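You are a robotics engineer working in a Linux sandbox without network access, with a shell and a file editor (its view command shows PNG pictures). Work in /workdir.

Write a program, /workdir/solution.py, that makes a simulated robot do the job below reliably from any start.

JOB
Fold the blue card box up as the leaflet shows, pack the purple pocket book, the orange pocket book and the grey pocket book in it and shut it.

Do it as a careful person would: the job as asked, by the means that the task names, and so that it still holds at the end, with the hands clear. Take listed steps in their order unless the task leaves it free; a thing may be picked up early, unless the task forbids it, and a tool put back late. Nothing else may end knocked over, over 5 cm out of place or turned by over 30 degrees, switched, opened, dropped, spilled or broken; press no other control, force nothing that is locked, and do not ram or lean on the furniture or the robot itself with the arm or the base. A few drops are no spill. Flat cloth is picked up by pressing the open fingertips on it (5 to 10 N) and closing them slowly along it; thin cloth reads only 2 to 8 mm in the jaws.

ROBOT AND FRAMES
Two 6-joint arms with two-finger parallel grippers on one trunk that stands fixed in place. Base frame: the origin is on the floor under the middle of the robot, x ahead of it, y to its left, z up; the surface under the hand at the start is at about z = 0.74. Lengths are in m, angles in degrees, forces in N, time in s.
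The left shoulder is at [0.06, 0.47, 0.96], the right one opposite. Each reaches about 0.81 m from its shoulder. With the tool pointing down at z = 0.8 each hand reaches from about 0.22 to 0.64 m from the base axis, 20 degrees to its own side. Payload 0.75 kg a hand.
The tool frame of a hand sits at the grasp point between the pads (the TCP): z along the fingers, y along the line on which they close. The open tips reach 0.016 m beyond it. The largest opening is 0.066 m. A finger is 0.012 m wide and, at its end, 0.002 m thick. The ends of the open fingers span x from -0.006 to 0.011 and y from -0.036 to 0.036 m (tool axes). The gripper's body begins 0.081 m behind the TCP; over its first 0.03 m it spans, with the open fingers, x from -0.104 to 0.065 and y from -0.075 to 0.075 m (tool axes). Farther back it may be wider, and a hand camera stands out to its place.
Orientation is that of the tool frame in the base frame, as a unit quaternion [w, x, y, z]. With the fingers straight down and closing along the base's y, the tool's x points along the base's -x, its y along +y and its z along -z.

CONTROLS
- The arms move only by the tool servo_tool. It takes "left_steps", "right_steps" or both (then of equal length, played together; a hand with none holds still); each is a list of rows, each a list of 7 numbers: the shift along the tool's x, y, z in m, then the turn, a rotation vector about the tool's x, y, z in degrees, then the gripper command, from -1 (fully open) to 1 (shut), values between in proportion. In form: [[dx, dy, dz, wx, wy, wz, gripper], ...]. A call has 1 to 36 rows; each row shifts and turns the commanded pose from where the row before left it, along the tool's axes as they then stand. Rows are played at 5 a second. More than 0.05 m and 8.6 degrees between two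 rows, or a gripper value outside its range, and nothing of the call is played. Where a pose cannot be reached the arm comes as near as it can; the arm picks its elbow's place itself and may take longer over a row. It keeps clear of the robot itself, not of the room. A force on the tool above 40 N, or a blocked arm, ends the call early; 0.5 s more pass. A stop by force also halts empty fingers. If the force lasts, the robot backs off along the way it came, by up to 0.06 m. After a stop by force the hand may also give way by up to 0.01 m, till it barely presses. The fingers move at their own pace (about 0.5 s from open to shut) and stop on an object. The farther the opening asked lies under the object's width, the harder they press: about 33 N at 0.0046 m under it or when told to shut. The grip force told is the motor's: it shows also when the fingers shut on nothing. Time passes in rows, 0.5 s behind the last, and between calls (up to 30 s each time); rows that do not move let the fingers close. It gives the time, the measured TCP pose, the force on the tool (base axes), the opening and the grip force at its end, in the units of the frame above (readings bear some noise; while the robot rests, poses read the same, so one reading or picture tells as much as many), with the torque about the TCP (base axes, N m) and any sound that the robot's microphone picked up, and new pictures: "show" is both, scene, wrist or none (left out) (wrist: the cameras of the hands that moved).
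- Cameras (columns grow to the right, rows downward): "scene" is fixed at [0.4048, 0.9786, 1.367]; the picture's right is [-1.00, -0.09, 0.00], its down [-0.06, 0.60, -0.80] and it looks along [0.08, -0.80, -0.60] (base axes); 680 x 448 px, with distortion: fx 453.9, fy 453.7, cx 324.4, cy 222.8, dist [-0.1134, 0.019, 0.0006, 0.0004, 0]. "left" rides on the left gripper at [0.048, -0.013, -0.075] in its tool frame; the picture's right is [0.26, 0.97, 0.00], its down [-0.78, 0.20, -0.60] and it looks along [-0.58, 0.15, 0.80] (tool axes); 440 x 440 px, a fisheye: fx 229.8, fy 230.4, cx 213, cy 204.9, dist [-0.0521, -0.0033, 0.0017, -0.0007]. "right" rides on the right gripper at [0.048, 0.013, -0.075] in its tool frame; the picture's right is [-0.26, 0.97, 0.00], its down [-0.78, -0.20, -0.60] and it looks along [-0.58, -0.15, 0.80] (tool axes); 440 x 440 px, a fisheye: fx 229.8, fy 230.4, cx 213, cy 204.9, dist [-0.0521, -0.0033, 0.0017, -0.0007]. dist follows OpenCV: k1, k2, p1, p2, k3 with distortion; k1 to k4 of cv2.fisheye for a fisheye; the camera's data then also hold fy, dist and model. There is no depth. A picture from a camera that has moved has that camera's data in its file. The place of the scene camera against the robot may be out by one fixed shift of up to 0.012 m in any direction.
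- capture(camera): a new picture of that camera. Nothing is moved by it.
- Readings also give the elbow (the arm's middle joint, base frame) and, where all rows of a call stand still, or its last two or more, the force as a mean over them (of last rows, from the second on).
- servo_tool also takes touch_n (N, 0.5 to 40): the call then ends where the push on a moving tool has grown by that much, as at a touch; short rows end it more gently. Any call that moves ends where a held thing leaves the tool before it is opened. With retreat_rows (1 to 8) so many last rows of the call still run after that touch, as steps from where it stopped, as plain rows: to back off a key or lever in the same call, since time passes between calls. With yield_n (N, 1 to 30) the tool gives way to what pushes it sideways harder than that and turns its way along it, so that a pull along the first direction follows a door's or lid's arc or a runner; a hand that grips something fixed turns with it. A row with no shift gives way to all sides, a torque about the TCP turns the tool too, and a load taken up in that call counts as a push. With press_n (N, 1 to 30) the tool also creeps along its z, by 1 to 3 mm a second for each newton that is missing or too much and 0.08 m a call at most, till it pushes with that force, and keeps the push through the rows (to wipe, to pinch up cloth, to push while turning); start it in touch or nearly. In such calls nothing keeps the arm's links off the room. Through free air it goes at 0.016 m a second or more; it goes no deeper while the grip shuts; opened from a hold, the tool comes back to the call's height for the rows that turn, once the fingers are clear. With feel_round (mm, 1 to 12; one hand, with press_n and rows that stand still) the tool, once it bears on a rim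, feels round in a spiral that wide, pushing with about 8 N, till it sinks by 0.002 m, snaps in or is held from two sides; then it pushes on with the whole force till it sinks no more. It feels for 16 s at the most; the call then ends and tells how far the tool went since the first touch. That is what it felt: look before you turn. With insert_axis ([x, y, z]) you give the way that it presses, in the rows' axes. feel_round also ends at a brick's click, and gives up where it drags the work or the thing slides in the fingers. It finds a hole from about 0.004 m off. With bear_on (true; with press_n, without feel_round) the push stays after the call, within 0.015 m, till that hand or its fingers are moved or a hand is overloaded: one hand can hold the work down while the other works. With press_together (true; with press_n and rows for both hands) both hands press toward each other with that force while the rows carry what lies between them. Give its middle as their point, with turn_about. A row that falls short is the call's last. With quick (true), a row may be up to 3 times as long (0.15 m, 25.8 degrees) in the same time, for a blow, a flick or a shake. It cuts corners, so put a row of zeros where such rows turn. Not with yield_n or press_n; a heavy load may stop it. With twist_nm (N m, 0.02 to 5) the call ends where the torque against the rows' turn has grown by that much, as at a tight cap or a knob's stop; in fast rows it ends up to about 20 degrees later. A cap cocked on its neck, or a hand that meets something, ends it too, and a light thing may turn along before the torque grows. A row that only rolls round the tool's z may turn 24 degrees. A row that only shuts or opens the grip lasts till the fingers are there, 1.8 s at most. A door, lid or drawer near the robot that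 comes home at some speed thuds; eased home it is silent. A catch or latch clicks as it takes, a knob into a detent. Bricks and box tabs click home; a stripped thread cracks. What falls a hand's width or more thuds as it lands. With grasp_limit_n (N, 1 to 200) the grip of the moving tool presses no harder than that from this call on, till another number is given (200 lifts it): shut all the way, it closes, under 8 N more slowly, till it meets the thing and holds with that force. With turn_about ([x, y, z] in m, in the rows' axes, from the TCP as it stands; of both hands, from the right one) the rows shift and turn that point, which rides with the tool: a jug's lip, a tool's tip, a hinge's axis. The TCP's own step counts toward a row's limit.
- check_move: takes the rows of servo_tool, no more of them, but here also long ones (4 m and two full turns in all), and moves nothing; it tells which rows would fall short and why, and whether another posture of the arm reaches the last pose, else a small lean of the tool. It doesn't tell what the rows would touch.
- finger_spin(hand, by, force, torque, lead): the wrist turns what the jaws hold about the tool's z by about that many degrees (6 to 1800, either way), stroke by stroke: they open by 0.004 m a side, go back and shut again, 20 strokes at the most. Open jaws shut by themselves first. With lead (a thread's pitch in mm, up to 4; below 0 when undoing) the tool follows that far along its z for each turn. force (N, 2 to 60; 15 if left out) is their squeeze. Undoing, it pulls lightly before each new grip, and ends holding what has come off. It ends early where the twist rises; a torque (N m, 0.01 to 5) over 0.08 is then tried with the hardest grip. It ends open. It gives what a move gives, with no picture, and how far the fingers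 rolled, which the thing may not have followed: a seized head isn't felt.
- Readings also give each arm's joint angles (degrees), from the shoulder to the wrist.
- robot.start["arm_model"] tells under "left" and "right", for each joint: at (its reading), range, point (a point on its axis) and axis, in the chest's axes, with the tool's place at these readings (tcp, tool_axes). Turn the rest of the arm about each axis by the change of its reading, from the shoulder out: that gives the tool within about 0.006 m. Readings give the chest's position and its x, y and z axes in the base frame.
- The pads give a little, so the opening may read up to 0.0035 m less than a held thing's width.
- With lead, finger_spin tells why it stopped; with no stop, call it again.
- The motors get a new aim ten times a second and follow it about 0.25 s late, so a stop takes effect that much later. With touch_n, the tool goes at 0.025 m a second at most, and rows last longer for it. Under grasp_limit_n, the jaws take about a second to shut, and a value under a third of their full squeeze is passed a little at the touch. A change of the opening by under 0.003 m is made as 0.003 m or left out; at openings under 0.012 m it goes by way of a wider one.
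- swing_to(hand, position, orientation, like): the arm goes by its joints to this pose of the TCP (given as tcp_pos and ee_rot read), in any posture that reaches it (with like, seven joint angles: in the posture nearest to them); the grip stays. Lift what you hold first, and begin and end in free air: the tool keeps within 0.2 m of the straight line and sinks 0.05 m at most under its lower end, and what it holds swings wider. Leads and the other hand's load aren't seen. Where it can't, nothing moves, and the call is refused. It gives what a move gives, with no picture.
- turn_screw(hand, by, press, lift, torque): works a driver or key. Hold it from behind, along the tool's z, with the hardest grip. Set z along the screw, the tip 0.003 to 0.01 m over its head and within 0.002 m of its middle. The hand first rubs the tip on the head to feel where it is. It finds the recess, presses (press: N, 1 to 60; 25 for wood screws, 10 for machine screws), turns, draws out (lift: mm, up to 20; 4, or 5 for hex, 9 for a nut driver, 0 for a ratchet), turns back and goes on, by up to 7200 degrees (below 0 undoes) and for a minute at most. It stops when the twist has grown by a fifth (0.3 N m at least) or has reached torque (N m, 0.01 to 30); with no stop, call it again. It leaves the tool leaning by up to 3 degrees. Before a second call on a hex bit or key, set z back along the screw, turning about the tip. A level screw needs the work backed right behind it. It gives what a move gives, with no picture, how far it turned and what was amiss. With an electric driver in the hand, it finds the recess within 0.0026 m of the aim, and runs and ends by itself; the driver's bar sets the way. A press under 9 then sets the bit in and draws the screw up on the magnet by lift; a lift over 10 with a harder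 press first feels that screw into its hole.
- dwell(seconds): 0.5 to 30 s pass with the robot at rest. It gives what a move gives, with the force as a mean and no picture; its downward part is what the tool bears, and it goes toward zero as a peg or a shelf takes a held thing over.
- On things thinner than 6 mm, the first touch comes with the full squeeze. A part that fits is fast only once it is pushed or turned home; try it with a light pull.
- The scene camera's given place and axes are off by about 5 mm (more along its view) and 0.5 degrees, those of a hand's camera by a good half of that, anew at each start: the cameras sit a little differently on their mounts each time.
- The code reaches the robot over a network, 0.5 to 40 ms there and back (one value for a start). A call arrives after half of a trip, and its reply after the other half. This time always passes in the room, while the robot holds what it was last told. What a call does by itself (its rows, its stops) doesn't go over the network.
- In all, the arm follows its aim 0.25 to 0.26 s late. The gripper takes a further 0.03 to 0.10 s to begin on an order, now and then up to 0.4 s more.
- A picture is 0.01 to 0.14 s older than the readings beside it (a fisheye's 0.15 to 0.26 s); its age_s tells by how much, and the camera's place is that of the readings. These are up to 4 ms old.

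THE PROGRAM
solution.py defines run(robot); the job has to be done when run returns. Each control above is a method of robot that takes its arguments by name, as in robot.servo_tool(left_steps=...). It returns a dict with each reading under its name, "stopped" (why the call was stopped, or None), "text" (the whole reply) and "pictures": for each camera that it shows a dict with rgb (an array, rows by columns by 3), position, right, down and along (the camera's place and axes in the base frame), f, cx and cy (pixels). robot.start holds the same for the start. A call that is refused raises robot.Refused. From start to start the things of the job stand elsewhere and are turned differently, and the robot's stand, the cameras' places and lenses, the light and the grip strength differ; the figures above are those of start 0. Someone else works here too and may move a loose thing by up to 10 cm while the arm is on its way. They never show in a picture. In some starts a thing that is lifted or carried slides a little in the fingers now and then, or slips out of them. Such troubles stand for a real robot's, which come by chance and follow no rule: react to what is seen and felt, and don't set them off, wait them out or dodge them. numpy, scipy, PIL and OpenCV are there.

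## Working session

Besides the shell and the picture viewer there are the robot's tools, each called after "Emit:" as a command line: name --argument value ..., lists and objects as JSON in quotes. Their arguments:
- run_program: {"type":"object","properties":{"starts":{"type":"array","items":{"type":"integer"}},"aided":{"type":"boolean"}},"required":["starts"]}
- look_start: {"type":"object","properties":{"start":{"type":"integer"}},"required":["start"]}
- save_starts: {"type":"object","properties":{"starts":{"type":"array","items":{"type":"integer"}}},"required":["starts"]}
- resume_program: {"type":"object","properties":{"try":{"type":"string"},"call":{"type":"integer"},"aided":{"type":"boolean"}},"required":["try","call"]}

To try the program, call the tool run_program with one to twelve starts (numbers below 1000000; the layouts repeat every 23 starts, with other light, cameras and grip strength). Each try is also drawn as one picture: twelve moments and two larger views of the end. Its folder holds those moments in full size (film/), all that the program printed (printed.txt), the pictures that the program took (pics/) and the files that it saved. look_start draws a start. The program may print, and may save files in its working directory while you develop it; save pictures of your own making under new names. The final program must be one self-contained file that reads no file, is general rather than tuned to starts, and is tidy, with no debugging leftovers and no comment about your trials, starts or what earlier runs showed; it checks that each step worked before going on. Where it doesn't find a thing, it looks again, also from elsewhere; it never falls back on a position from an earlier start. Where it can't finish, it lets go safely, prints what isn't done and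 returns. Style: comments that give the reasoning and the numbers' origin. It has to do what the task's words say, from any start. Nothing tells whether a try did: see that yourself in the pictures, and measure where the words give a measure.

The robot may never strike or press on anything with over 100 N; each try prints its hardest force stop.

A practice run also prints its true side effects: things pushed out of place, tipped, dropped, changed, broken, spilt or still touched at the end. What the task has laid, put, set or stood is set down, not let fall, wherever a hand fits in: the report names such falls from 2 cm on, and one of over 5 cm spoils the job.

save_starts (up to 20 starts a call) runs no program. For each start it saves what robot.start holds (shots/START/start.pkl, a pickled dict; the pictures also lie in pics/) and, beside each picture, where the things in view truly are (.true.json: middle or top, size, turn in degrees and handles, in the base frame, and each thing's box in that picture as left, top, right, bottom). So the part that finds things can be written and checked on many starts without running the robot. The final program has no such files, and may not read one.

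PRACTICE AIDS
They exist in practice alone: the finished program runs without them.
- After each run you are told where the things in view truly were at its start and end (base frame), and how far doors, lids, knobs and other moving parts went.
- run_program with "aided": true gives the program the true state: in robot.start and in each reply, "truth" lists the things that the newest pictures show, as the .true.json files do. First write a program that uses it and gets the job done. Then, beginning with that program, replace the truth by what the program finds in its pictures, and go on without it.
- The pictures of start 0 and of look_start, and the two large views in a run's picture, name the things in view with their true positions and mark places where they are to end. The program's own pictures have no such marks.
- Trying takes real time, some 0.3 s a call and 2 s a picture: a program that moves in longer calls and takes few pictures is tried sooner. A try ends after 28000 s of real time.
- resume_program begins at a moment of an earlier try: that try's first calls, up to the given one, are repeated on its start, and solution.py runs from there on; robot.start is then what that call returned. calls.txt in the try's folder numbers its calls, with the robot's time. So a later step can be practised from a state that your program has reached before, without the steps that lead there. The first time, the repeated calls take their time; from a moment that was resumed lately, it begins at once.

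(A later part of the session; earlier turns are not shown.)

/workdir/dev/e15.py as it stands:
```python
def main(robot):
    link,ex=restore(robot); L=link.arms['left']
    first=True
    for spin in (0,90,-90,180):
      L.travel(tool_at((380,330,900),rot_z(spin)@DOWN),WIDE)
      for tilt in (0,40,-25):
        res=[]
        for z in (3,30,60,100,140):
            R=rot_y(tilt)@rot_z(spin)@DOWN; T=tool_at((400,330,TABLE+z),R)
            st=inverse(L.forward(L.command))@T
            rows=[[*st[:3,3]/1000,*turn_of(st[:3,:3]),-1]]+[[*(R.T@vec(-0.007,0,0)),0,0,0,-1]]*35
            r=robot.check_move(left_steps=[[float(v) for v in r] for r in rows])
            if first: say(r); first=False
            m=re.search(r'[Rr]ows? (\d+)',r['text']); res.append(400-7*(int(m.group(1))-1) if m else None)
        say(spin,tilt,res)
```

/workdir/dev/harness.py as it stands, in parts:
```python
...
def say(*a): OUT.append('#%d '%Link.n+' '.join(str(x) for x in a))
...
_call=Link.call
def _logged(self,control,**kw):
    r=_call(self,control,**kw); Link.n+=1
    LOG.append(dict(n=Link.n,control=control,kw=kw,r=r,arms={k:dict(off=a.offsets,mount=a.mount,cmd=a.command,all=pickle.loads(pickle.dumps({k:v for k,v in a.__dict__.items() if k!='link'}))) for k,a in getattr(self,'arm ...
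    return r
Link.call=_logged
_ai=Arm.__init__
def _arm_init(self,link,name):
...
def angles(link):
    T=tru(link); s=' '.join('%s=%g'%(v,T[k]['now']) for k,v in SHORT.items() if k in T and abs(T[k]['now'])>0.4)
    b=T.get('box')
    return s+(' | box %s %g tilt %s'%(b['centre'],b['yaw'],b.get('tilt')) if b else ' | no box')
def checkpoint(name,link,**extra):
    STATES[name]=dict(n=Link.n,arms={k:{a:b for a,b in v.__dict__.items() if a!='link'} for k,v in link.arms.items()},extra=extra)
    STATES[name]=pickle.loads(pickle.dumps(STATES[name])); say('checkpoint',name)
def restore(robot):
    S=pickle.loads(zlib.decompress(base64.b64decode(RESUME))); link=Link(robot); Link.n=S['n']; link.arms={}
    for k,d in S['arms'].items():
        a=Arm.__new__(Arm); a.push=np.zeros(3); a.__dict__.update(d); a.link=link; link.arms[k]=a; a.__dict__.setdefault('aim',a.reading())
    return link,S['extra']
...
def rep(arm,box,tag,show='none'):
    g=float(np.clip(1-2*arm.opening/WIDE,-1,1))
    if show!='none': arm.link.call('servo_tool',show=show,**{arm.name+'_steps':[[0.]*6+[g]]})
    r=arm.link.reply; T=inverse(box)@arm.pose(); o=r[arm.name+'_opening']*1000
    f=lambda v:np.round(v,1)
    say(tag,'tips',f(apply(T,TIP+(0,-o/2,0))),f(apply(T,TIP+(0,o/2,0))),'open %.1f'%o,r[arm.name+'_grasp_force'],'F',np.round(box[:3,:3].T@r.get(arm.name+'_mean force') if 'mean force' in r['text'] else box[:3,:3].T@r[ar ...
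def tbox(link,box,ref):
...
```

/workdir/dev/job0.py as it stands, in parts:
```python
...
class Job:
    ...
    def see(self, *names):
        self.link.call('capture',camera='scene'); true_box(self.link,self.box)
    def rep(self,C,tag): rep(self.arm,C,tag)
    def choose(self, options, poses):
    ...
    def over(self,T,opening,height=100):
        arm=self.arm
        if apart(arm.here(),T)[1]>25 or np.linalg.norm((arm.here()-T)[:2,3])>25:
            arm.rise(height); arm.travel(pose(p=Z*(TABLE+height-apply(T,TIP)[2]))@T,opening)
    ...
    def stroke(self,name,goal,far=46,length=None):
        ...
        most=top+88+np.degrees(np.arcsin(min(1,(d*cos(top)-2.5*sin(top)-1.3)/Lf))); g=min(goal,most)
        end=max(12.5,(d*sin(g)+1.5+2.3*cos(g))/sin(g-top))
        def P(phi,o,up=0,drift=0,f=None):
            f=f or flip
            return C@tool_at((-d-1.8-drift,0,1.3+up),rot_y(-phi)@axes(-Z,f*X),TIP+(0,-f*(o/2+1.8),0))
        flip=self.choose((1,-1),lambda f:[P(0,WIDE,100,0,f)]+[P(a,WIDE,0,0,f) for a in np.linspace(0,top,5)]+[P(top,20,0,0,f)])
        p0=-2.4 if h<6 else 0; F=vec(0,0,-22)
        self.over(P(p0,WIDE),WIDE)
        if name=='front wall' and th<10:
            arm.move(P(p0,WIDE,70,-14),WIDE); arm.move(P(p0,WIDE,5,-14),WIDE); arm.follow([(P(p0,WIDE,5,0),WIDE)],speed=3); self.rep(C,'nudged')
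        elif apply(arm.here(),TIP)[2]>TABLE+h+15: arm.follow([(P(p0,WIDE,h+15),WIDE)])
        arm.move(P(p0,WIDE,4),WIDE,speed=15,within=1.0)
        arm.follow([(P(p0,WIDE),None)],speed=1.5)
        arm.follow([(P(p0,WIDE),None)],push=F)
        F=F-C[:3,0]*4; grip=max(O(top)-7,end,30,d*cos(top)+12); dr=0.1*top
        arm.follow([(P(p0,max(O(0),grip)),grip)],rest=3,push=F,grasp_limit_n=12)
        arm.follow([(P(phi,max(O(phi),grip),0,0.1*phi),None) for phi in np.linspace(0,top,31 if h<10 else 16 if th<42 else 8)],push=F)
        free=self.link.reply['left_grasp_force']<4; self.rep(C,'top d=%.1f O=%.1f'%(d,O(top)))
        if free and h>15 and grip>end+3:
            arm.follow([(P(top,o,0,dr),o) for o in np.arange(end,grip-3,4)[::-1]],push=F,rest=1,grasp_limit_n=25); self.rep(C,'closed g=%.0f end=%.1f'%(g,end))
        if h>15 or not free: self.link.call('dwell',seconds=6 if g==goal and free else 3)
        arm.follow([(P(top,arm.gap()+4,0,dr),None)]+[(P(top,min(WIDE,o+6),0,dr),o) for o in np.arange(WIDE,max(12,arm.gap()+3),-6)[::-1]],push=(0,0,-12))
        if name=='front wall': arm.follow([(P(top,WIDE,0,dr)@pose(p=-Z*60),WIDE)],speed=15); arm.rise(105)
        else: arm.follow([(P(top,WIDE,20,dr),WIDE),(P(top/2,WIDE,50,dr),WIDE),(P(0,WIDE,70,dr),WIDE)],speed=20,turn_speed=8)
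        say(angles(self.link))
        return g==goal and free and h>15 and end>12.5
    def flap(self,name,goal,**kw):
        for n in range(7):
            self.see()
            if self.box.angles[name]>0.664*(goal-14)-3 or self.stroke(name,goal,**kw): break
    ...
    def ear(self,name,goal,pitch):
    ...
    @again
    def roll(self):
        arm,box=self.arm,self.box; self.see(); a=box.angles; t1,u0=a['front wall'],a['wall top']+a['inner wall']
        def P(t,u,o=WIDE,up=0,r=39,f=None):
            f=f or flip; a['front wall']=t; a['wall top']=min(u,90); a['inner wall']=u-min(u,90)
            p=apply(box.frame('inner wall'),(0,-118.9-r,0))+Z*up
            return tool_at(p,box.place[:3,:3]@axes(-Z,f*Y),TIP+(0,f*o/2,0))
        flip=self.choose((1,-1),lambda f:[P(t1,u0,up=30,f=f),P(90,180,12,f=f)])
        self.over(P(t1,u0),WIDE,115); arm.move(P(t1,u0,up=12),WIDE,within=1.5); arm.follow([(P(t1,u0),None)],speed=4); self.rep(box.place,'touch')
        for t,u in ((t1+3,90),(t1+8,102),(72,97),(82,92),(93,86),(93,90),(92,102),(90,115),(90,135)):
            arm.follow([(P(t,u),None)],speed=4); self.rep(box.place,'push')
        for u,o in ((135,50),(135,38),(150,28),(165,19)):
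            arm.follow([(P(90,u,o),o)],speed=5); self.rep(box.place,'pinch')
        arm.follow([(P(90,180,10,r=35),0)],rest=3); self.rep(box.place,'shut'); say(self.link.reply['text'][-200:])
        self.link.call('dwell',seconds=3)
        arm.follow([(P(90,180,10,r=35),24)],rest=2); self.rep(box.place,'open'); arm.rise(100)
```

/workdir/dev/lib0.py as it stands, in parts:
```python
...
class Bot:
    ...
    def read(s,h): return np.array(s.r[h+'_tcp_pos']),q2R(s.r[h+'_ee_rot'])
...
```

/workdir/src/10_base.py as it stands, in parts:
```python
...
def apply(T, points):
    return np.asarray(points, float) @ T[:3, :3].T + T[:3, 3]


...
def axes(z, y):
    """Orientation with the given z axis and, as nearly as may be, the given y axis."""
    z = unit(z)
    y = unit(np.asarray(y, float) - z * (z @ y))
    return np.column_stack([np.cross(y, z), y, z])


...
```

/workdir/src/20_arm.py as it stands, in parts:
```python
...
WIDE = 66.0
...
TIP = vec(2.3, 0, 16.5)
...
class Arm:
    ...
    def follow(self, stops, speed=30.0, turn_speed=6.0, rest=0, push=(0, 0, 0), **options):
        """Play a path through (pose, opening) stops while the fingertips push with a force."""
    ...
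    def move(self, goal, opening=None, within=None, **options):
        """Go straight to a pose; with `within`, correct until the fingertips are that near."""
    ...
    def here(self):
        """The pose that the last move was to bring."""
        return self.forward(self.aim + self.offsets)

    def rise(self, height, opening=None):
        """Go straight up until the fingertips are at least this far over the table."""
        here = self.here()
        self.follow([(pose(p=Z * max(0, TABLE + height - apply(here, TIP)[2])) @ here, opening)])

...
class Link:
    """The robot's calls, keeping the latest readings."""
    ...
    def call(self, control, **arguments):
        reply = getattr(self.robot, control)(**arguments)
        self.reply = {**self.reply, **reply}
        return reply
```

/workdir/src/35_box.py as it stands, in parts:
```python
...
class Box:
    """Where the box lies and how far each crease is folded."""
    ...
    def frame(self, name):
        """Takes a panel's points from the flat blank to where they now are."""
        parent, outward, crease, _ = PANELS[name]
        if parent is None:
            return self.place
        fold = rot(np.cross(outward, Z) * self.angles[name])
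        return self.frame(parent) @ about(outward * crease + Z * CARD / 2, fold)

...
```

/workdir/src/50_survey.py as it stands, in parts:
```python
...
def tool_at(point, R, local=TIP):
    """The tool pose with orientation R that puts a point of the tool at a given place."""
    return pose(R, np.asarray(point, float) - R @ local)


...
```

```bash
cd /workdir && cat src/40_blank.py src/50_survey.py mk.py o.py L.py; ls runs | tail -5; ls v pics | head -30
```

```text
# --------------------------------------------------------------------------------- the flat blank

# The box frame has its origin on the table under the middle of the base, x along the base's long
# side and y towards the lid. The outline (right half) was measured in hand camera pictures.
CARD = 3.0
HALF_OUTLINE = [(0, -165.3), (42, -165.3), (43, -168.2), (75, -168.2), (76, -165.3), (101, -165.3),
                (104.2, -119), (106.2, -112), (106.2, -64), (109.8, -64), (109.8, -120.7),
                (143.5, -120.7), (153, -100), (153, -61), (154.8, -61), (154.8, 61), (152.8, 61),
                (152.8, 95.3), (143.2, 116), (110, 116), (110, 64), (106.2, 64), (106.2, 112),
                (102.2, 112), (102.2, 117.5), (115, 122.4), (126.7, 134.7), (137.2, 151.8),
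                (142, 164.5), (142, 207.8), (102.2, 222.8), (102.2, 230), (96.3, 230), (86.3, 269.1),
                (0, 269.1)]
OUTLINE = np.array(HALF_OUTLINE + [(-x, y) for x, y in HALF_OUTLINE[-2:0:-1]], float)
SLOTS = [np.array([(x, -60), (x, -55.3), (x + 36, -55.3), (x + 36, -60)]) for x in (41, -77)]


def edge_samples(polygon, spacing=3.0):
    """Points along the longer edges of an anticlockwise polygon, with their outward normals."""
    points, normals = [], []
    for a, b in zip(polygon, np.roll(polygon, -1, 0)):
        length = np.linalg.norm(b - a)
        if length >= 12:
            t = (b - a) / length
            for s in np.arange(3, length - 2.9, spacing):
                points.append([*(a + t * s), CARD])
                normals.append([t[1], -t[0], 0])
    return np.array(points), np.array(normals)


BLANK_EDGE, BLANK_NORMAL = (np.vstack(part) for part in zip(*map(edge_samples, [OUTLINE] + SLOTS)))


def match_blank(camera, centre, reach, yaws):
    """The place of the flat blank that best explains a picture's blue and wood, and its score."""
    step, half = 5.0, 300.0
    low, high = centre - reach - half, centre + reach + half
    blue = blueness(camera.plan_view(on_table(0, 0, 0), low, high + 1, step))
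    evidence = (blue > 0.12).astype(np.float32) - (blue < -0.15)
    size = int(2 * half / step) + 1
    best = (-np.inf, None)
    for yaw in yaws:
        mask = np.zeros((size, size), np.uint8)
        corners = (OUTLINE @ rot_z(yaw)[:2, :2].T + half) / step
        cv2.fillPoly(mask, [np.round(corners * 16).astype(np.int32)], 1, shift=4)
        template = 2.0 * mask - cv2.dilate(mask, np.ones((9, 9)))
        score = cv2.matchTemplate(evidence, template.astype(np.float32), cv2.TM_CCORR)
        row, column = np.unravel_index(np.argmax(score), score.shape)
        if score[row, column] / mask.sum() > best[0]:
            best = (score[row, column] / mask.sum(), on_table(*(low + half + step * vec(column, row)), yaw))
    return best


def nudged(T, x):
    """A pose shifted by x[:3] and turned about its own origin by x[3:], both in outer axes."""
    return pose(rot(x[3:6]) @ T[:3, :3], T[:3, 3] + x[:3])


def fit_blank(camera, start, radii=(20, 12, 6, 4, 3, 3)):
    """Fit the camera's pose in the box frame to the flat blank's outline.

    Returns the pose, its information matrix and the number of edge points that agree with it."""
    contrast = camera.rgb[..., 2] - camera.rgb[..., 0]
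    brightness = camera.rgb.sum(-1) + 20
    T, index = start, np.arange(len(BLANK_EDGE))
    for radius in radii:
        pixels = camera.project(BLANK_EDGE, T)
        tangent = camera.project(BLANK_EDGE + np.cross(Z, BLANK_NORMAL), T) - pixels
        normal = tangent[:, ::-1] * [1, -1] / (np.linalg.norm(tangent, axis=1)[:, None] + 1e-9)
        normal *= np.sign(((camera.project(BLANK_EDGE + BLANK_NORMAL, T) - pixels) * normal).sum(1))[:, None]
        # Along each normal, the steepest step from blue card to bright wood.
        s = np.arange(-radius - 2, radius + 2.01, 0.5)
        line = pixels[:, None] + normal[:, None] * s[None, :, None]
        c, b = camera.sample(contrast, line), camera.sample(brightness, line) + 1e-3
        fall = c[:, 2:-6] - c[:, 6:-2]
        fits = (c[:, :-8] > 0.1 * b[:, :-8]) & (c[:, 8:] < -0.12 * b[:, 8:]) & (b[:, 8:] > 100)
        k = np.argmax(fall * fits * (1 - 0.3 * np.abs(s[4:-4]) / radius), 1)
        found = fits[index, k] & (k > 0) & (k < fall.shape[1] - 1) & (fall[index, k] > 20)
        k = np.clip(k, 1, fall.shape[1] - 2)
        before, peak, after = fall[index, k - 1], fall[index, k], fall[index, k + 1]
        offset = s[4:-4][k] + 0.5 * np.clip(0.5 * (before - after) / np.minimum(before - 2 * peak + after, -1e-6), -1, 1)
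        J = np.column_stack([((camera.project(BLANK_EDGE, nudged(T, d)) - pixels) * normal).sum(1) / 0.01
                             for d in 0.01 * np.eye(6)])
        damping = np.diag([0.003] * 3 + [0.02] * 3) * radius
        x = np.zeros(6)
        for n in range(8):
            weight = found / (1 + ((offset - J @ x) / max(0.4, 0.6 * radius / (2 + n))) ** 2)
            x = np.linalg.solve(J.T @ (J * weight[:, None]) + damping, J.T @ (weight * offset))
        T = nudged(T, x)
    return T, J.T @ (J * weight[:, None]), int((found & (np.abs(offset - J @ x) < 0.7)).sum())


def tip_corners(opening):
    return np.array([TIP_CORNER * (1, side, 1) + (0, side * opening / 2, 0) for side in (-1, 1)])


def find_tips(camera, mount):
    """The topmost pixels of the two fingertips, where they stand against the blue card."""
    blurred = cv2.GaussianBlur(camera.rgb, (0, 0), 0.8)
    found = []
    for corner in tip_corners(camera.opening):
        x0, y0 = (camera.project(corner, mount) - (25, 35)).astype(int)
        patch = cv2.resize(blurred[y0:y0 + 70, x0:x0 + 50], None, fx=4, fy=4, interpolation=cv2.INTER_CUBIC)
        if blueness(patch[:20]).min() < 0.05:
            continue
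        contrast = patch[..., 2] - patch[..., 0]
        finger = contrast < (np.percentile(contrast[:40], 50) + np.percentile(contrast, 2)) / 2
        count, labels = cv2.connectedComponents(finger.astype(np.uint8))
        touching = labels[-1][labels[-1] > 0]
        if len(touching):
            rows, columns = np.nonzero(labels == np.bincount(touching).argmax())
            top = vec(columns[rows <= rows.min() + 1].mean(), rows.min())
            if 8 < top[0] < 192 and top[1] > 20:
                found.append((corner, (top + 0.5) / 4 - 0.5 + (x0, y0)))
    return found


def calibrate(arm, views, tips, box):
    """Joint offsets, camera mount and the blank's place that best explain all views of it."""
    whiten = [np.linalg.cholesky(np.linalg.inv(np.linalg.inv(info) + np.diag([0.04] * 3 + [0.0025] * 3))).T
              for _, _, info in views]

    def unpack(x):
        mount = pose(arm.given_mount[:3, :3] @ rot(x[9:12]), arm.given_mount[:3, 3] + x[6:9])
        return x[:6], mount, on_table(*(box[:2, 3] + x[12:14]), yaw_of(box) + x[14])

    def residuals(x):
        offsets, mount, place = unpack(x)
        # The errors to be expected, from the robot's description.
        out = [x / vec(1, 1, 1, 4, 4, 4, 4, 4, 4, 0.4, 0.4, 0.4, 30, 30, 5)]
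        for (camera, seen, _), W in zip(views, whiten):
            T = inverse(place) @ arm.forward(camera.joints + offsets) @ mount
            out.append(W @ np.r_[T[:3, 3] - seen[:3, 3], turn_of(T[:3, :3] @ seen[:3, :3].T)])
        out += [(views[0][0].project(corner, mount) - pixel) / 0.6 for corner, pixel in tips]
        return np.concatenate(out)

    x = gauss_newton(residuals, np.zeros(15))
    arm.offsets, arm.mount, place = unpack(x)
    return place, np.sqrt(np.mean(residuals(x) ** 2))


# ------------------------------------------------------------------- finding the blank, calibrating

DOWN = axes(-Z, Y)


def tool_at(point, R, local=TIP):
    """The tool pose with orientation R that puts a point of the tool at a given place."""
    return pose(R, np.asarray(point, float) - R @ local)


def reachable(arm, T, margin=4.0):
    q = arm.joints(T)
    return q is not None and (q > JOINT_MIN + margin).all() and (q < JOINT_MAX - margin).all() and q[4] > 12


def view_blank(arm, box):
    """One picture of the flat blank, with the camera's pose in the box frame as fitted to it."""
    camera = arm.look()
    _, rough = match_blank(camera, box[:2, 3], vec(60, 60), yaw_of(box) + np.arange(-12, 13, 2))
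    seen, info, agreeing = fit_blank(camera, inverse(rough) @ camera.pose)
    return (camera, seen, info) if agreeing > 120 else None


def survey(arm, box):
    """Look at the blank from several postures and calibrate the arm on it."""
    middle = apply(box, (0, 25, 0))
    heading = rot_z(atan2(*(middle - arm.shoulder)[1::-1]))
    views, tips = [], []
    # Lean of the tool (about the radial and the tangential axis), its spin, its distance.
    for lean, spin, distance in (((0, 0), 0, 200), ((0, -30), 0, 190), ((35, 0), -60, 160), ((0, 15), -85, 130),
                                 ((-35, 0), 0, 160), ((-20, -15), 85, 150), ((0, 15), 60, 130), ((0, 0), 0, 100)):
        R = heading @ rot((*lean, 0)) @ rot_z(spin) @ DOWN
        T = tool_at(middle, R, vec(-10, 0, distance))
        if reachable(arm, T):
            arm.move(T, 50, speed=45, turn_speed=8)
            view = view_blank(arm, box)
            if view:
                views.append(view)
                tips += find_tips(view[0], arm.mount)
    box, misfit = calibrate(arm, views, tips, box)
    say(len(views), len(tips), misfit, arm.offsets, arm.mount[:3, 3], box[:3, 3], yaw_of(box))
    return box


import sys,glob,pickle,base64,zlib
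# mk.py experiment [run_dir checkpoint]
s=''.join(open(f).read() for f in sorted(glob.glob('src/*.py')))+open('dev/harness.py').read()+open('dev/job0.py').read()
if len(sys.argv)>2:
    S=pickle.load(open(f'runs/{sys.argv[2]}/states.pkl','rb'))[sys.argv[3]]
    s+='RESUME=%r\n'%base64.b64encode(zlib.compress(pickle.dumps(S))); print('resume',sys.argv[2],'call',S['n'])
else: s+='RESUME=None\n'
open('solution.py','w').write(s+open(sys.argv[1]).read())
import sys,glob,re
# compact log: only angles that changed
d=sorted(glob.glob('/workdir/runs/*'))[-1] if len(sys.argv)<2 else glob.glob('/workdir/runs/'+sys.argv[1])[0]
last={}
for l in open(d+'/out.txt'):
    def f(m):
        k,v=m.group(1),float(m.group(2))
        if abs(last.get(k,0)-v)<1: return ''
        last[k]=v; return '%s=%.0f '%(k,v)
    l=re.sub(r'\b([A-Z]{2,3})=(-?[\d.]+) ',f,l.rstrip())
    l=re.sub(r'\s+',' ',l).replace('[ ','[').replace(' ]',']').replace('tilt 0','').replace('. ',' ').replace('.]',']')
    l=re.sub(r', 0\.74[12]','',l).replace('[0.','[.').replace(', 0.',' .').replace('| box ','|').replace('tips ','')
    print(l[:230])
import glob
exec(''.join(open(f).read() for f in sorted(glob.glob('/workdir/src/*.py')))+open('/workdir/dev/harness.py').read())
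import json
def last(): return sorted(glob.glob('/workdir/runs/*'))[-1]
def truth0(i):
    T={}
    for c in ['scene','left','right']:
        for t in json.load(open(f'/workdir/shots/{i}/pics/000_{c}.true.json'))['things']: T[t['name'].replace('blue card box','').strip() or 'box']=t
    return T
def start(i): return pickle.load(open(f'/workdir/shots/{i}/start.pkl','rb'))
031_start4
032_start4
033_start4
034_start4
035_start4
pics:

v:
a.png
b.png
```

View /workdir/start0/pics/000_scene.png

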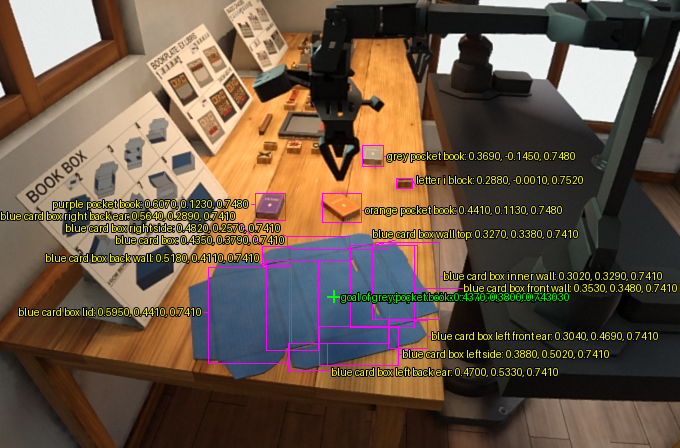

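```bash
cd /workdir && python3 - <<'E'
s=open('dev/job0.py').read()
a=s.index("        if name=='front wall': arm.follow([(P(top,WIDE,0,dr)@"); b=s.index("        say(angles(self.link))\n        return g==goal")
s=s[:a]+"""        arm.follow([(P(phi,WIDE,0,0.1*phi),WIDE) for phi in np.linspace(top,0,8)],push=(0,0,-6),turn_speed=7)
        arm.follow([(P(0,WIDE,6),WIDE),(P(0,WIDE,70),WIDE)],speed=20)
"""+s[b:]
s=s.replace("if name=='front wall' and th<10:","if name=='front wall' and th<10 and box.angles['wall top']+box.angles['inner wall']<88:")
a=s.index("    @again\n    def roll")
s=s[:a]+'''    def roll(self):
        arm,box=self.arm,self.box; self.see(); a=box.angles; t1,w0,u0=a['front wall'],a['wall top'],a['wall top']+a['inner wall']
        def P(t,u,o,up=0,r=39,f=None):
            f=f or flip; a['front wall']=t; a['wall top']=np.interp(u,[142,180],[w0,90]); a['inner wall']=u-a['wall top']
            p=apply(box.frame('inner wall'),(0,-118.9-r,0))+Z*up
            return tool_at(p,box.place[:3,:3]@axes(-Z,f*Y),TIP+(0,f*o/2,0))
        flip=self.choose((1,-1),lambda f:[P(t1,u0,50,up=30,f=f),P(90,180,12,f=f)])
        self.over(P(t1,u0,50),50,115); arm.move(P(t1,u0,50,up=12),50,within=1.5); arm.follow([(P(t1,u0,50),None)],speed=4); self.rep(box.place,'touch')
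        for t,u,o in ((t1+3,108,50),(70,110,50),(80,112,50),(86,115,44),(90,120,38),(90,135,31),(90,145,26),(90,155,21),(90,165,16)):
            arm.follow([(P(t,u,o),o)],speed=4,grasp_limit_n=200); self.rep(box.place,'push')
        arm.follow([(P(90,180,10,r=39),0)],rest=3); self.rep(box.place,'shut'); say(self.link.reply['text'][-200:])
        self.link.call('dwell',seconds=3)
        arm.follow([(P(90,180,10,r=39),24)],rest=2); self.rep(box.place,'open'); arm.follow([(arm.here(),WIDE)]); arm.rise(100); say(angles(self.link))
'''
open('dev/job0.py','w').write(s)
open('dev/e15.py','w').write('''def main(robot):
    link,ex=restore(robot); L=link.arms['left']; J=Job(link,L,Box(ex['box'])); a=J.box.angles
    J.flap('right side',160)
    checkpoint('sides',link,box=J.box.place)
    for n in ('right front','right back','left back','left front'): J.ear(n+' ear',143,5 if 'back' in n else 3)
    checkpoint('ears',link,box=J.box.place)
    J.flap('inner wall',140,far=1.5)
    checkpoint('inner',link,box=J.box.place); J.see()
    if a['inner wall']<65: return
    J.flap('front wall',90,length=56.4,far=20)
    checkpoint('front',link,box=J.box.place); J.see()
    if a['front wall']<40: return
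    J.roll()
    checkpoint('rolled',link,box=J.box.place)
''')
E
python3 mk.py dev/e15.py 035_start4 sides
```

```text
resume 035_start4 call 101
```

Emit:
resume_program --try "035_start4" --call 101 --aided true

```text
start 4: the program ran to its end; ended at 458 s after 159 calls; force stops 0; side effects: none; picture: runs/036_start4/film.png
truly, at the start (base frame, m): blue card box middle [0.367, 0.157, 0.741], turned -74.0 degrees; purple pocket book middle [0.413, -0.101, 0.748], turned 72.0 degrees; blue card box inside top [0.369, 0.157, 0.743], turned -74.0 degrees; orange pocket book middle [0.335, -0.221, 0.748], turned 152.0 degrees; grey pocket book middle [0.337, -0.456, 0.748], turned 105.0 degrees; blue card box right front ear middle [0.318, 0.006, 0.741], turned to -0.0 degrees (shut 90.0, open 0.0); blue card box right side middle [0.404, 0.031, 0.741], turned to 0.0 degrees (shut 90.0, open 0.0); blue card box front wall middle [0.283, 0.132, 0.741], turned to -0.0 degrees (shut 90.0, open 0.0); blue card box wall top middle [0.256, 0.124, 0.741], turned to -0.0 degrees (shut 90.0, open 0.0); blue card box inner wall middle [0.231, 0.117, 0.741], turned to -0.0 degrees (shut 90.0, open 0.0); blue card box right back ear middle [0.488, 0.056, 0.741], turned to 0.0 degrees (shut 90.0, open 0.0); blue card box back wall middle [0.452, 0.182, 0.741], turned to -0.0 degrees (shut 90.0, open 0.0); blue card box left front ear middle [0.244, 0.257, 0.741], turned to -0.0 degrees (shut 90.0, open 0.0); blue card box left side middle [0.33, 0.282, 0.741], turned to 0.0 degrees (shut 90.0, open 0.0); letter i block middle [0.245, -0.217, 0.752], turned -88.0 degrees; blue card box right lid wing middle [0.568, 0.091, 0.741], turned to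 0.0 degrees (shut 90.0, open 0.0)
truly, at the end (base frame, m): blue card box middle [0.426, 0.211, 0.742], turned -77.0 degrees; purple pocket book middle [0.413, -0.101, 0.748], turned 72.0 degrees; blue card box inside top [0.428, 0.211, 0.743], turned -77.0 degrees; orange pocket book middle [0.335, -0.221, 0.748], turned 152.0 degrees; grey pocket book middle [0.337, -0.456, 0.748], turned 105.0 degrees; blue card box inner wall middle [0.299, 0.182, 0.762], turned to 60.3 degrees (shut 90.0, open 0.0); blue card box wall top middle [0.313, 0.186, 0.742], turned to 0.1 degrees (shut 90.0, open 0.0); blue card box front wall middle [0.34, 0.192, 0.742], turned to -0.0 degrees (shut 90.0, open 0.0); blue card box right front ear middle [0.381, 0.12, 0.767], turned to 83.3 degrees (shut 90.0, open 0.0); blue card box left front ear middle [0.346, 0.273, 0.767], turned to 81.6 degrees (shut 90.0, open 0.0); blue card box right side middle [0.45, 0.105, 0.766], turned to 86.1 degrees (shut 90.0, open 0.0); blue card box left side middle [0.403, 0.316, 0.766], turned to 87.8 degrees (shut 90.0, open 0.0); blue card box right back ear middle [0.507, 0.146, 0.767], turned to 82.3 degrees (shut 90.0, open 0.0); blue card box left back ear middle [0.472, 0.304, 0.766], turned to 80.5 degrees (shut 90.0, open 0.0); blue card box back wall middle [0.512, 0.23, 0.742], turned to 0.0 degrees (shut 90.0, open 0.0); letter i block middle [0.245, -0.217, 0.752], turned -88.0 degrees
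truly, parts that move: blue card box right front ear turns from 90 (shut) to 0 (open) degrees: -0 at the start, -46.5 to 143.8 on the way, 83.3 at the end; blue card box right side turns from 90 (shut) to 0 (open) degrees: 0 at the start, 0 to 151.4 on the way, 86.1 at the end; blue card box front wall turns from 90 (shut) to 0 (open) degrees: -0 at the start, -0.2 to 2.8 on the way, -0 at the end; blue card box wall top turns from 90 (shut) to 0 (open) degrees: -0 at the start, -0.8 to 6.8 on the way, 0.1 at the end; blue card box inner wall turns from 90 (shut) to 0 (open) degrees: -0 at the start, -0 to 103.6 on the way, 60.3 at the end; blue card box right back ear turns from 90 (shut) to 0 (open) degrees: 0 at the start, -46.5 to 142 on the way, 82.3 at the end; blue card box back wall turns from 90 (shut) to 0 (open) degrees: -0 at the start, -0.9 to 1.3 on the way, 0 at the end; blue card box left front ear turns from 90 (shut) to 0 (open) degrees: -0 at the start, -39.7 to 140.9 on the way, 81.6 at the end
```

```bash
cd /workdir && python3 o.py | grep -v -E "grip|turned"
```

```text
#111 top d=46.0 O=36.2 [-9.5 -1.7 29.4] [-49.1 -1.1 2] open 48.1 0.0 F [6 4 18] LS=87 RS=111 LBE=-18 RW=1 |[.407 .206] -79 
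#112 closed g=160 end=18.4 [-27.6 -2.2 16.8] [-45.1 -2.3 4.2] open 21.6 9.2 F [10 4 20] RS=145 RFE=-16 RBE=-16 |[.406 .208] -79 
#116 RS=88 RFE=-20 RBE=-20 |[.406 .211] -79 
#116 checkpoint sides
#129 RS=88 RFE=84 |[.406 .208] -79 
#144 RS=86 RBE=83 FW=1 |[.401 .208] -77 
#157 LS=88 LBE=81 FW=1 |[.394 .21] -81 
#169 LS=88 LFE=82 |[.397 .21] -79 
#169 checkpoint ears
#176 dragged [3.6 -37 2.8] [4.1 29 2.9] open 66.0 0.3 F [-5 -9 14] |[.422 .206] -79 
#177 drag [426.95 210.08] -79.04545556391125 |[.423 .206] -79 
#187 top d=1.5 O=45.7 [25.5 -0.3 27.1] [-0.7 -0.5 1.5] open 36.7 0.1 F [9 -5 17] |[.423 .206] -79 
#190 IW=1 |[.424 .206] -79 
#197 top d=1.5 O=45.6 [29.1 1.2 33.6] [-2.2 0.9 2.7] open 43.9 10.1 F [11 -8 25] WT=5 IW=44 |[.426 .205] -79 
#201 IW=21 |[.426 .206] -79 
#208 top d=1.5 O=42.1 [24.6 1.3 30.4] [-3.5 1.6 2.8] open 39.4 9.7 F [9 -9 25] WT=2 IW=65 |[.429 .206] -78 
#212 IW=34 |[.427 .209] -78 
#219 top d=1.5 O=36.9 [22 0.7 26.4] [-1.7 1 3.1] open 33.3 10.3 F [11 -8 24] WT=1 IW=81 |[.427 .209] -78 
#223 IW=48 |[.425 .209] -78 
#230 top d=1.5 O=29.8 [19.8 1.3 18.4] [-4.4 1.3 1.9] open 29.3 0.1 F [8 -6 22] IW=80 |[.428 .209] -77 
#231 closed g=121 end=12.5 [4.4 1.3 8.3] [-4.3 1.3 2.3] open 10.6 0.0 F [8 -7 24] WT=7 IW=102 |[.427 .209] -77 
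#235 IW=58 |[.426 .209] -77 
#242 top d=1.5 O=23.0 [18.4 1.6 18] [-4.8 1.7 2.2] open 28.1 0.1 F [7 -5 20] WT=1 IW=83 |[.429 .209] -78 
#243 closed g=121 end=12.5 [4.7 1.7 8.3] [-4.1 1.7 2.3] open 10.6 0.1 F [7 -5 22] WT=6 IW=103 |[.428 .209] -78 
#247 IW=60 |[.426 .211] -78 
#254 top d=1.5 O=21.6 [20.2 1.1 18.7] [-4.2 1.1 2.1] open 29.5 0.1 F [9 -5 22] IW=80 |[.429 .21] -77 
#255 closed g=121 end=12.5 [4.6 1.1 8.3] [-4.2 1 2.3] open 10.6 0.1 F [7 -6 23] IW=104 |[.428 .21] -77 
#259 IW=60 |[.426 .211] -77 
#259 checkpoint inner
```

```bash
cd /workdir && cat > dev/e15.py <<'E'
def main(robot):
    link,ex=restore(robot); L=link.arms['left']; J=Job(link,L,Box(ex['box'])); a=J.box.angles
    J.flap('inner wall',140,far=35)
    checkpoint('inner',link,box=J.box.place); J.see()
    if a['inner wall']+a['wall top']<65: return
    J.flap('front wall',90,length=56.4,far=20)
    checkpoint('front',link,box=J.box.place); J.see()
    if a['front wall']<40: return
    J.roll()
    checkpoint('rolled',link,box=J.box.place)
E
python3 mk.py dev/e15.py 036_start4 inner
```

```text
resume 036_start4 call 259
```

Emit:
resume_program --try "036_start4" --call 259 --aided true

```text
start 4: the program ran to its end; ended at 577 s after 81 calls; force stops 0; side effects: none; picture: runs/037_start4/film.png
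truly, at the start (base frame, m): blue card box middle [0.367, 0.157, 0.741], turned -74.0 degrees; purple pocket book middle [0.413, -0.101, 0.748], turned 72.0 degrees; blue card box inside top [0.369, 0.157, 0.743], turned -74.0 degrees; orange pocket book middle [0.335, -0.221, 0.748], turned 152.0 degrees; grey pocket book middle [0.337, -0.456, 0.748], turned 105.0 degrees; blue card box right front ear middle [0.318, 0.006, 0.741], turned to -0.0 degrees (shut 90.0, open 0.0); blue card box right side middle [0.404, 0.031, 0.741], turned to 0.0 degrees (shut 90.0, open 0.0); blue card box front wall middle [0.283, 0.132, 0.741], turned to -0.0 degrees (shut 90.0, open 0.0); blue card box wall top middle [0.256, 0.124, 0.741], turned to -0.0 degrees (shut 90.0, open 0.0); blue card box inner wall middle [0.231, 0.117, 0.741], turned to -0.0 degrees (shut 90.0, open 0.0); blue card box right back ear middle [0.488, 0.056, 0.741], turned to 0.0 degrees (shut 90.0, open 0.0); blue card box back wall middle [0.452, 0.182, 0.741], turned to -0.0 degrees (shut 90.0, open 0.0); blue card box left front ear middle [0.244, 0.257, 0.741], turned to -0.0 degrees (shut 90.0, open 0.0); blue card box left side middle [0.33, 0.282, 0.741], turned to 0.0 degrees (shut 90.0, open 0.0); letter i block middle [0.245, -0.217, 0.752], turned -88.0 degrees; blue card box right lid wing middle [0.568, 0.091, 0.741], turned to 0.0 degrees (shut 90.0, open 0.0)
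truly, at the end (base frame, m): blue card box middle [0.439, 0.214, 0.742], turned -77.0 degrees; purple pocket book middle [0.413, -0.101, 0.748], turned 72.0 degrees; blue card box inside top [0.441, 0.214, 0.743], turned -77.0 degrees; orange pocket book middle [0.335, -0.221, 0.748], turned 152.0 degrees; grey pocket book middle [0.337, -0.456, 0.748], turned 105.0 degrees; blue card box inner wall middle [0.381, 0.2, 0.794], turned to 79.5 degrees (shut 90.0, open 0.0); blue card box wall top middle [0.358, 0.195, 0.789], turned to 29.6 degrees (shut 90.0, open 0.0); blue card box front wall middle [0.367, 0.197, 0.763], turned to 65.4 degrees (shut 90.0, open 0.0); blue card box right front ear middle [0.397, 0.124, 0.766], turned to 89.1 degrees (shut 90.0, open 0.0); blue card box right side middle [0.463, 0.109, 0.766], turned to 88.8 degrees (shut 90.0, open 0.0); blue card box left side middle [0.415, 0.318, 0.766], turned to 88.7 degrees (shut 90.0, open 0.0); blue card box right back ear middle [0.52, 0.15, 0.766], turned to 82.0 degrees (shut 90.0, open 0.0); blue card box left back ear middle [0.485, 0.307, 0.766], turned to 80.3 degrees (shut 90.0, open 0.0); blue card box back wall middle [0.525, 0.233, 0.741], turned to -0.0 degrees (shut 90.0, open 0.0); blue card box lid middle [0.606, 0.252, 0.741], turned to 0.0 degrees (shut 90.0, open 0.0); blue card box right lid wing middle [0.636, 0.136, 0.742], turned to 1.1 degrees (shut 90.0, open 0.0)
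truly, parts that move: blue card box right front ear turns from 90 (shut) to 0 (open) degrees: -0 at the start, -46.5 to 156.5 on the way, 89.1 at the end; blue card box right side turns from 90 (shut) to 0 (open) degrees: 0 at the start, 0 to 151.4 on the way, 88.8 at the end; blue card box front wall turns from 90 (shut) to 0 (open) degrees: -0 at the start, -0.2 to 115.1 on the way, 65.4 at the end; blue card box wall top turns from 90 (shut) to 0 (open) degrees: -0 at the start, -2.9 to 58.5 on the way, 29.6 at the end; blue card box inner wall turns from 90 (shut) to 0 (open) degrees: -0 at the start, -0 to 134.1 on the way, 79.5 at the end; blue card box right back ear turns from 90 (shut) to 0 (open) degrees: 0 at the start, -46.5 to 142 on the way, 82 at the end; blue card box back wall turns from 90 (shut) to 0 (open) degrees: -0 at the start, -0.7 to 1.3 on the way, -0 at the end; blue card box left front ear turns from 90 (shut) to 0 (open) degrees: -0 at the start, -17.6 to 140.9 on the way, 81.6 at the end
```

```bash
cd /workdir && python3 o.py | grep -v -E "grip|turned"
```

```text
#272 top d=35.0 O=27.2 [-2.6 -1 23.8] [-33.7 -1.1 2.2] open 37.9 0.2 F [11 -8 23] LS=88 RS=86 LFE=82 RFE=83 LBE=80 RBE=82 WT=8 IW=102 |[.425 .211] -77 
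#273 closed g=140 end=23.0 [-15.9 -0.5 14.7] [-34.1 -0.4 2] open 22.2 0.1 F [12 -9 23] WT=10 IW=132 |[.426 .21] -77 
#277 WT=1 IW=77 |[.427 .21] -78 
#277 checkpoint inner
#284 nudged [60.2 0.2 3] [-5.4 0.2 5.8] open 65.7 0.2 F [2 -3 2] RW=1 |[.427 .21] -78 
#289 top d=5.0 O=58.1 [34.8 0.2 42.4] [-5 0.8 2.6] open 56.3 8.9 F [11 -9 24] LS=85 FW=51 WT=4 IW=87 |[.428 .21] -77 
#293 FW=22 WT=2 IW=78 |[.43 .212] -77 
#301 top d=8.0 O=53.7 [26.5 0 37.8] [-8.6 0.5 2.7] open 49.6 9.4 F [7 -4 24] LS=84 RS=85 RFE=87 FW=75 |[.43 .212] -77 
#305 RFE=84 FW=40 |[.431 .213] -77 
#312 top d=16.8 O=39.5 [6.3 -0.2 25] [-16.9 -0.3 2.3] open 32.4 0.7 F [11 -7 23] LS=69 RS=69 RFE=154 FW=106 WT=7 IW=73 |[.432 .213] -77 
#313 closed g=90 end=25.9 [1.3 1.2 22.2] [-19.3 1 1.8] open 29.0 17.0 F [13 -9 25] LS=64 RS=64 RFE=156 FW=110 WT=10 IW=69 |[.434 .212] -77 
#318 LS=72 RS=72 RFE=91 FW=65 WT=1 IW=64 |[.441 .215] -77 
#318 checkpoint front
#326 touch [.9 -111.7 84.1] [.8 -61.8 84.1] open 49.9 0.2 F [1 1 3] FW=60 IW=71 |[.441 .215] -77 
#327 push [.5 -89.9 61.5] [.2 -40 61.8] open 49.9 1.0 F [-3 1 6] LS=73 RS=73 RFE=105 FW=68 WT=3 IW=99 |[.44 .216] -77 
#328 push [.8 -87.9 59.9] [.3 -37.8 60.4] open 50.1 1.2 F [-3 -1 8] RFE=108 FW=70 |[.44 .215] -77 
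#329 push [.9 -78.5 54.3] [.4 -28.2 54.9] open 50.3 1.1 F [-2 -1 9] LS=80 RS=80 RFE=123 FW=80 |[.44 .215] -77 
#330 push [.7 -70.8 50.2] [.3 -24.6 50.7] open 46.2 10.1 F [-6 -3 11] LS=86 RS=86 RFE=132 FW=85 |[.439 .215] -77 
#331 push [1 -65.7 48.8] [.5 -20.3 49.2] open 45.4 31.3 F [-10 -6 21] LS=87 RS=87 RFE=95 FW=91 WT=-3 IW=102 |[.439 .215] -77 
#332 push [1.9 -64.6 32.3] [1.8 -33 32.4] open 31.6 1.9 F [-0 0 2] RFE=91 WT=6 IW=124 |[.441 .214] -77 
#333 push [2.7 -61.8 29.1] [2.6 -35.2 29.2] open 26.6 0.2 F [1 2 5] RFE=90 WT=7 IW=133 |[.444 .215] -77 
#334 push [2.9 -60.9 27.6] [2.8 -38.3 27.6] open 22.6 8.0 F [-3 -2 14] WT=12 |[.444 .215] -77 
#335 push [3.5 -60.4 25.8] [3.3 -42.3 25.9] open 18.1 11.6 F [-6 -4 20] WT=26 IW=131 |[.445 .215] -77 
#336 shut [3.6 -60 22.6] [3.5 -47.8 22.7] open 12.2 25.8 F [-4 -2 23] LS=88 RS=88 WT=43 IW=127 |[.445 .215] -77 
#336 [.1409, -0.3989, 1.246]
left joints allow a turn about the tool's z of: [130.0, -210.0]
chest position: [-0.0004, -0.0001 .96]
chest axes: [[1.0 .0 .0004], [.0, 1.0 .0], [-0.0004 .0, 1.0]]
#338 open [3.4 -67.6 20.5] [3.2 -43.3 20.6] open 24.3 0.5 F [0 -0 1] FW=88 IW=112 |[.439 .214] -77 
#340 FW=65 WT=30 IW=80 |[.439 .214] -77 
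#340 checkpoint rolled
```

```bash
cd /workdir && cat >> dev/job0.py <<'E'
    def ridge(self):
        arm,box=self.arm,self.box; self.see(); a=box.angles; t1,w0=a['front wall'],a['wall top']
        def P(t,w,up=0,f=None):
            f=f or flip; a['front wall']=t; a['wall top']=w
            p=apply(box.frame('wall top'),(0,-118.9,1.5))+Z*(up+1.5)
            return tool_at(p,box.place[:3,:3]@axes(-Z,f*X))
        flip=self.choose((1,-1),lambda f:[P(t1,w0,up=30,f=f),P(90,90,f=f)])
        self.over(P(t1,w0),WIDE,115); arm.move(P(t1,w0,up=10),WIDE,within=1.0); arm.follow([(P(t1,w0),None)],speed=3); self.rep(box.place,'touch')
        for t,w,F in (((2*t1+90)/3,w0,3),((t1+180)/3,w0,4),(90,w0,5),(90,60,10),(90,90,15),(90,90,25)):
            arm.follow([(P(t,w),None)],speed=2,push=-Z*F); self.rep(box.place,'push')
        self.link.call('dwell',seconds=3); self.rep(box.place,'held',show='both')
        arm.rise(100); say(angles(self.link))
E
cat > dev/e15.py <<'E'
def main(robot):
    link,ex=restore(robot); L=link.arms['left']; J=Job(link,L,Box(ex['box'])); a=J.box.angles
    J.ridge()
    checkpoint('ridge',link,box=J.box.place)
E
python3 mk.py dev/e15.py 037_start4 rolled
```

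```text
resume 037_start4 call 340
```

Emit:
resume_program --try "037_start4" --call 340 --aided true

```text
start 4: the program ran to its end; ended at 597 s after 16 calls; force stops 0; side effects: book box inner is still touched; picture: runs/038_start4/film.png
truly, at the start (base frame, m): blue card box middle [0.367, 0.157, 0.741], turned -74.0 degrees; purple pocket book middle [0.413, -0.101, 0.748], turned 72.0 degrees; blue card box inside top [0.369, 0.157, 0.743], turned -74.0 degrees; orange pocket book middle [0.335, -0.221, 0.748], turned 152.0 degrees; grey pocket book middle [0.337, -0.456, 0.748], turned 105.0 degrees; blue card box right front ear middle [0.318, 0.006, 0.741], turned to -0.0 degrees (shut 90.0, open 0.0); blue card box right side middle [0.404, 0.031, 0.741], turned to 0.0 degrees (shut 90.0, open 0.0); blue card box front wall middle [0.283, 0.132, 0.741], turned to -0.0 degrees (shut 90.0, open 0.0); blue card box wall top middle [0.256, 0.124, 0.741], turned to -0.0 degrees (shut 90.0, open 0.0); blue card box inner wall middle [0.231, 0.117, 0.741], turned to -0.0 degrees (shut 90.0, open 0.0); blue card box right back ear middle [0.488, 0.056, 0.741], turned to 0.0 degrees (shut 90.0, open 0.0); blue card box back wall middle [0.452, 0.182, 0.741], turned to -0.0 degrees (shut 90.0, open 0.0); blue card box left front ear middle [0.244, 0.257, 0.741], turned to -0.0 degrees (shut 90.0, open 0.0); blue card box left side middle [0.33, 0.282, 0.741], turned to 0.0 degrees (shut 90.0, open 0.0); letter i block middle [0.245, -0.217, 0.752], turned -88.0 degrees; blue card box right lid wing middle [0.568, 0.091, 0.741], turned to 0.0 degrees (shut 90.0, open 0.0)
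truly, at the end (base frame, m): blue card box middle [0.444, 0.214, 0.742], turned -77.0 degrees; purple pocket book middle [0.413, -0.101, 0.748], turned 72.0 degrees; blue card box inside top [0.445, 0.214, 0.743], turned -77.0 degrees; orange pocket book middle [0.335, -0.221, 0.748], turned 152.0 degrees; grey pocket book middle [0.337, -0.456, 0.748], turned 105.0 degrees; blue card box wall top middle [0.366, 0.195, 0.79], turned to 39.3 degrees (shut 90.0, open 0.0); blue card box inner wall middle [0.39, 0.201, 0.788], turned to 82.7 degrees (shut 90.0, open 0.0); blue card box front wall middle [0.373, 0.197, 0.764], turned to 69.7 degrees (shut 90.0, open 0.0); blue card box left front ear middle [0.366, 0.275, 0.766], turned to 88.4 degrees (shut 90.0, open 0.0); blue card box right front ear middle [0.402, 0.124, 0.766], turned to 88.4 degrees (shut 90.0, open 0.0); blue card box left side middle [0.419, 0.317, 0.766], turned to 89.8 degrees (shut 90.0, open 0.0); blue card box right side middle [0.468, 0.11, 0.766], turned to 89.8 degrees (shut 90.0, open 0.0); blue card box left back ear middle [0.489, 0.307, 0.766], turned to 80.3 degrees (shut 90.0, open 0.0); blue card box right back ear middle [0.525, 0.151, 0.766], turned to 82.0 degrees (shut 90.0, open 0.0); blue card box back wall middle [0.529, 0.234, 0.742], turned to -0.0 degrees (shut 90.0, open 0.0); blue card box lid middle [0.61, 0.253, 0.742], turned to 0.0 degrees (shut 90.0, open 0.0)
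truly, parts that move: blue card box right front ear turns from 90 (shut) to 0 (open) degrees: -0 at the start, -0 to 156.5 on the way, 88.4 at the end; blue card box right side turns from 90 (shut) to 0 (open) degrees: 0 at the start, 0 to 89.8 on the way, 89.8 at the end; blue card box front wall turns from 90 (shut) to 0 (open) degrees: -0 at the start, -0 to 115.1 on the way, 69.7 at the end; blue card box wall top turns from 90 (shut) to 0 (open) degrees: -0 at the start, -2.9 to 58.5 on the way, 39.3 at the end; blue card box inner wall turns from 90 (shut) to 0 (open) degrees: -0 at the start, -0 to 134.1 on the way, 82.7 at the end; blue card box right back ear turns from 90 (shut) to 0 (open) degrees: 0 at the start, 0 to 82.3 on the way, 82 at the end; blue card box back wall turns from 90 (shut) to 0 (open) degrees: -0 at the start, -0.1 to -0 on the way, -0 at the end; blue card box left front ear turns from 90 (shut) to 0 (open) degrees: -0 at the start, -0 to 156.5 on the way, 88.4 at the end
EXC
```

```bash
cd /workdir && python3 o.py | grep -v -E "grip|turned"
```

```text
#349 touch [-33.2 -83.5 53.9] [32.2 -83.2 53.9] open 65.4 0.1 F [0 2 4] LS=89 RS=89 LFE=89 RFE=89 LBE=80 RBE=82 FW=65 WT=30 IW=80 |[.439 .214] -77 
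#350 push [-33.2 -77.6 54.3] [32.3 -77.5 53.9] open 65.5 0.0 F [-4 -3 -0] |[.441 .213] -77 
#351 push [-33.2 -69.7 54.8] [32.3 -69.6 54.5] open 65.5 0.0 F [-4 -4 2] |[.443 .214] -77 
#352 push [-33.6 -62.3 54.6] [31.9 -62.6 54.3] open 65.5 0.1 F [-5 -4 2] FW=69 IW=81 |[.443 .214] -77 
#353 push [-33.2 -60.7 53.1] [31.9 -61.3 52.8] open 65.1 0.1 F [-7 -5 10] WT=34 IW=86 |[.443 .214] -77 
#354 push [-32.7 -59.8 52.6] [31.9 -60.9 52.5] open 64.6 0.1 F [-10 -7 20] LS=90 RS=90 WT=36 |[.444 .214] -77 
#355 push [-32.6 -59.6 52.4] [32 -60.7 52.4] open 64.6 0.0 F [-7 -6 29] WT=38 IW=84 |[.444 .214] -77 
#356 Traceback (most recent call last):
 File "solution.py", line 678, in run
 try: main(robot)
 ~~~~^^^^^^^
 File "solution.py", line 840, in main
 J.ridge()
 ~~~~~~~^^
 File "solution.py", line 835, in ridge
 self.link.call('dwell',seconds=3); self.rep(box.place,'held',show='both')
 ~~~~~~~~^^^^^^^^^^^^^^^^^^^^^^^^^^^^^^
TypeError: Job.rep() got an unexpected keyword argument 'show'
```

```bash
cd /workdir && python3 - <<'E'
s=open('dev/job0.py').read()
a=s.index("    def roll")
s=s[:a]+'''    def roll(self):
        arm,box=self.arm,self.box; self.see(); a=box.angles; t1,w0,u0=a['front wall'],a['wall top'],a['wall top']+a['inner wall']
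        def P(t,u,o,up=0,r=34,f=None):
            f=f or flip; a['front wall']=t; a['wall top']=np.interp(u,[u0,180],[w0,90]); a['inner wall']=u-a['wall top']
            p=apply(box.frame('inner wall'),(0,-118.9-r,0))+Z*up
            return tool_at(p,box.place[:3,:3]@axes(-Z,f*Y),TIP+(0,f*o/2,0))
        flip=self.choose((1,-1),lambda f:[P(t1,u0,50,up=30,f=f),P(90,180,12,f=f)])
        self.over(P(t1,u0,50),50,115); arm.move(P(t1,u0,50,up=12),50,within=1.5); arm.follow([(P(t1,u0,50),None)],speed=4); self.rep(box.place,'touch')
        for t,u,o in ((t1+3,105,50),(70,104,50),(80,102,50),(88,104,44),(90,115,39),(90,135,32),(90,145,28),(90,155,23),(90,165,18)):
            arm.follow([(P(t,max(u,u0+8),o),o)],speed=4,grasp_limit_n=200); self.rep(box.place,'push')
        arm.follow([(P(90,180,10),0)],rest=3); self.rep(box.place,'shut')
        self.link.call('dwell',seconds=3)
        arm.follow([(P(90,180,10),24)],rest=2); self.rep(box.place,'open'); arm.follow([(arm.here(),WIDE)]); arm.rise(100); say(angles(self.link))
'''
s=s.replace("def rep(self,C,tag): rep(self.arm,C,tag)","def rep(self,C,tag,**k): rep(self.arm,C,tag,**k)")
open('dev/job0.py','w').write(s)
s=open('dev/harness.py').read()
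s=s.replace("r=_call(self,control,**kw); Link.n+=1\n","r=_call(self,control,**kw); Link.n+=1\n    for l in r['text'].split('\\n'):\n        if re.search('sound|click|thud|heard|microph',l): say('SOUND',l[:120])\n")
s=s.replace(", r['text'][r['text'].find('sound'):][:60] if 'sound' in r['text'] else '')",")")
open('dev/harness.py','w').write(s)
E
cat > dev/e15.py <<'E'
def main(robot):
    link,ex=restore(robot); L=link.arms['left']; J=Job(link,L,Box(ex['box'])); a=J.box.angles
    for n in range(2):
        J.roll(); J.see()
        if a['front wall']>85: break
    checkpoint('rolled',link,box=J.box.place)
E
python3 mk.py dev/e15.py 037_start4 rolled
```

```text
resume 037_start4 call 340
```

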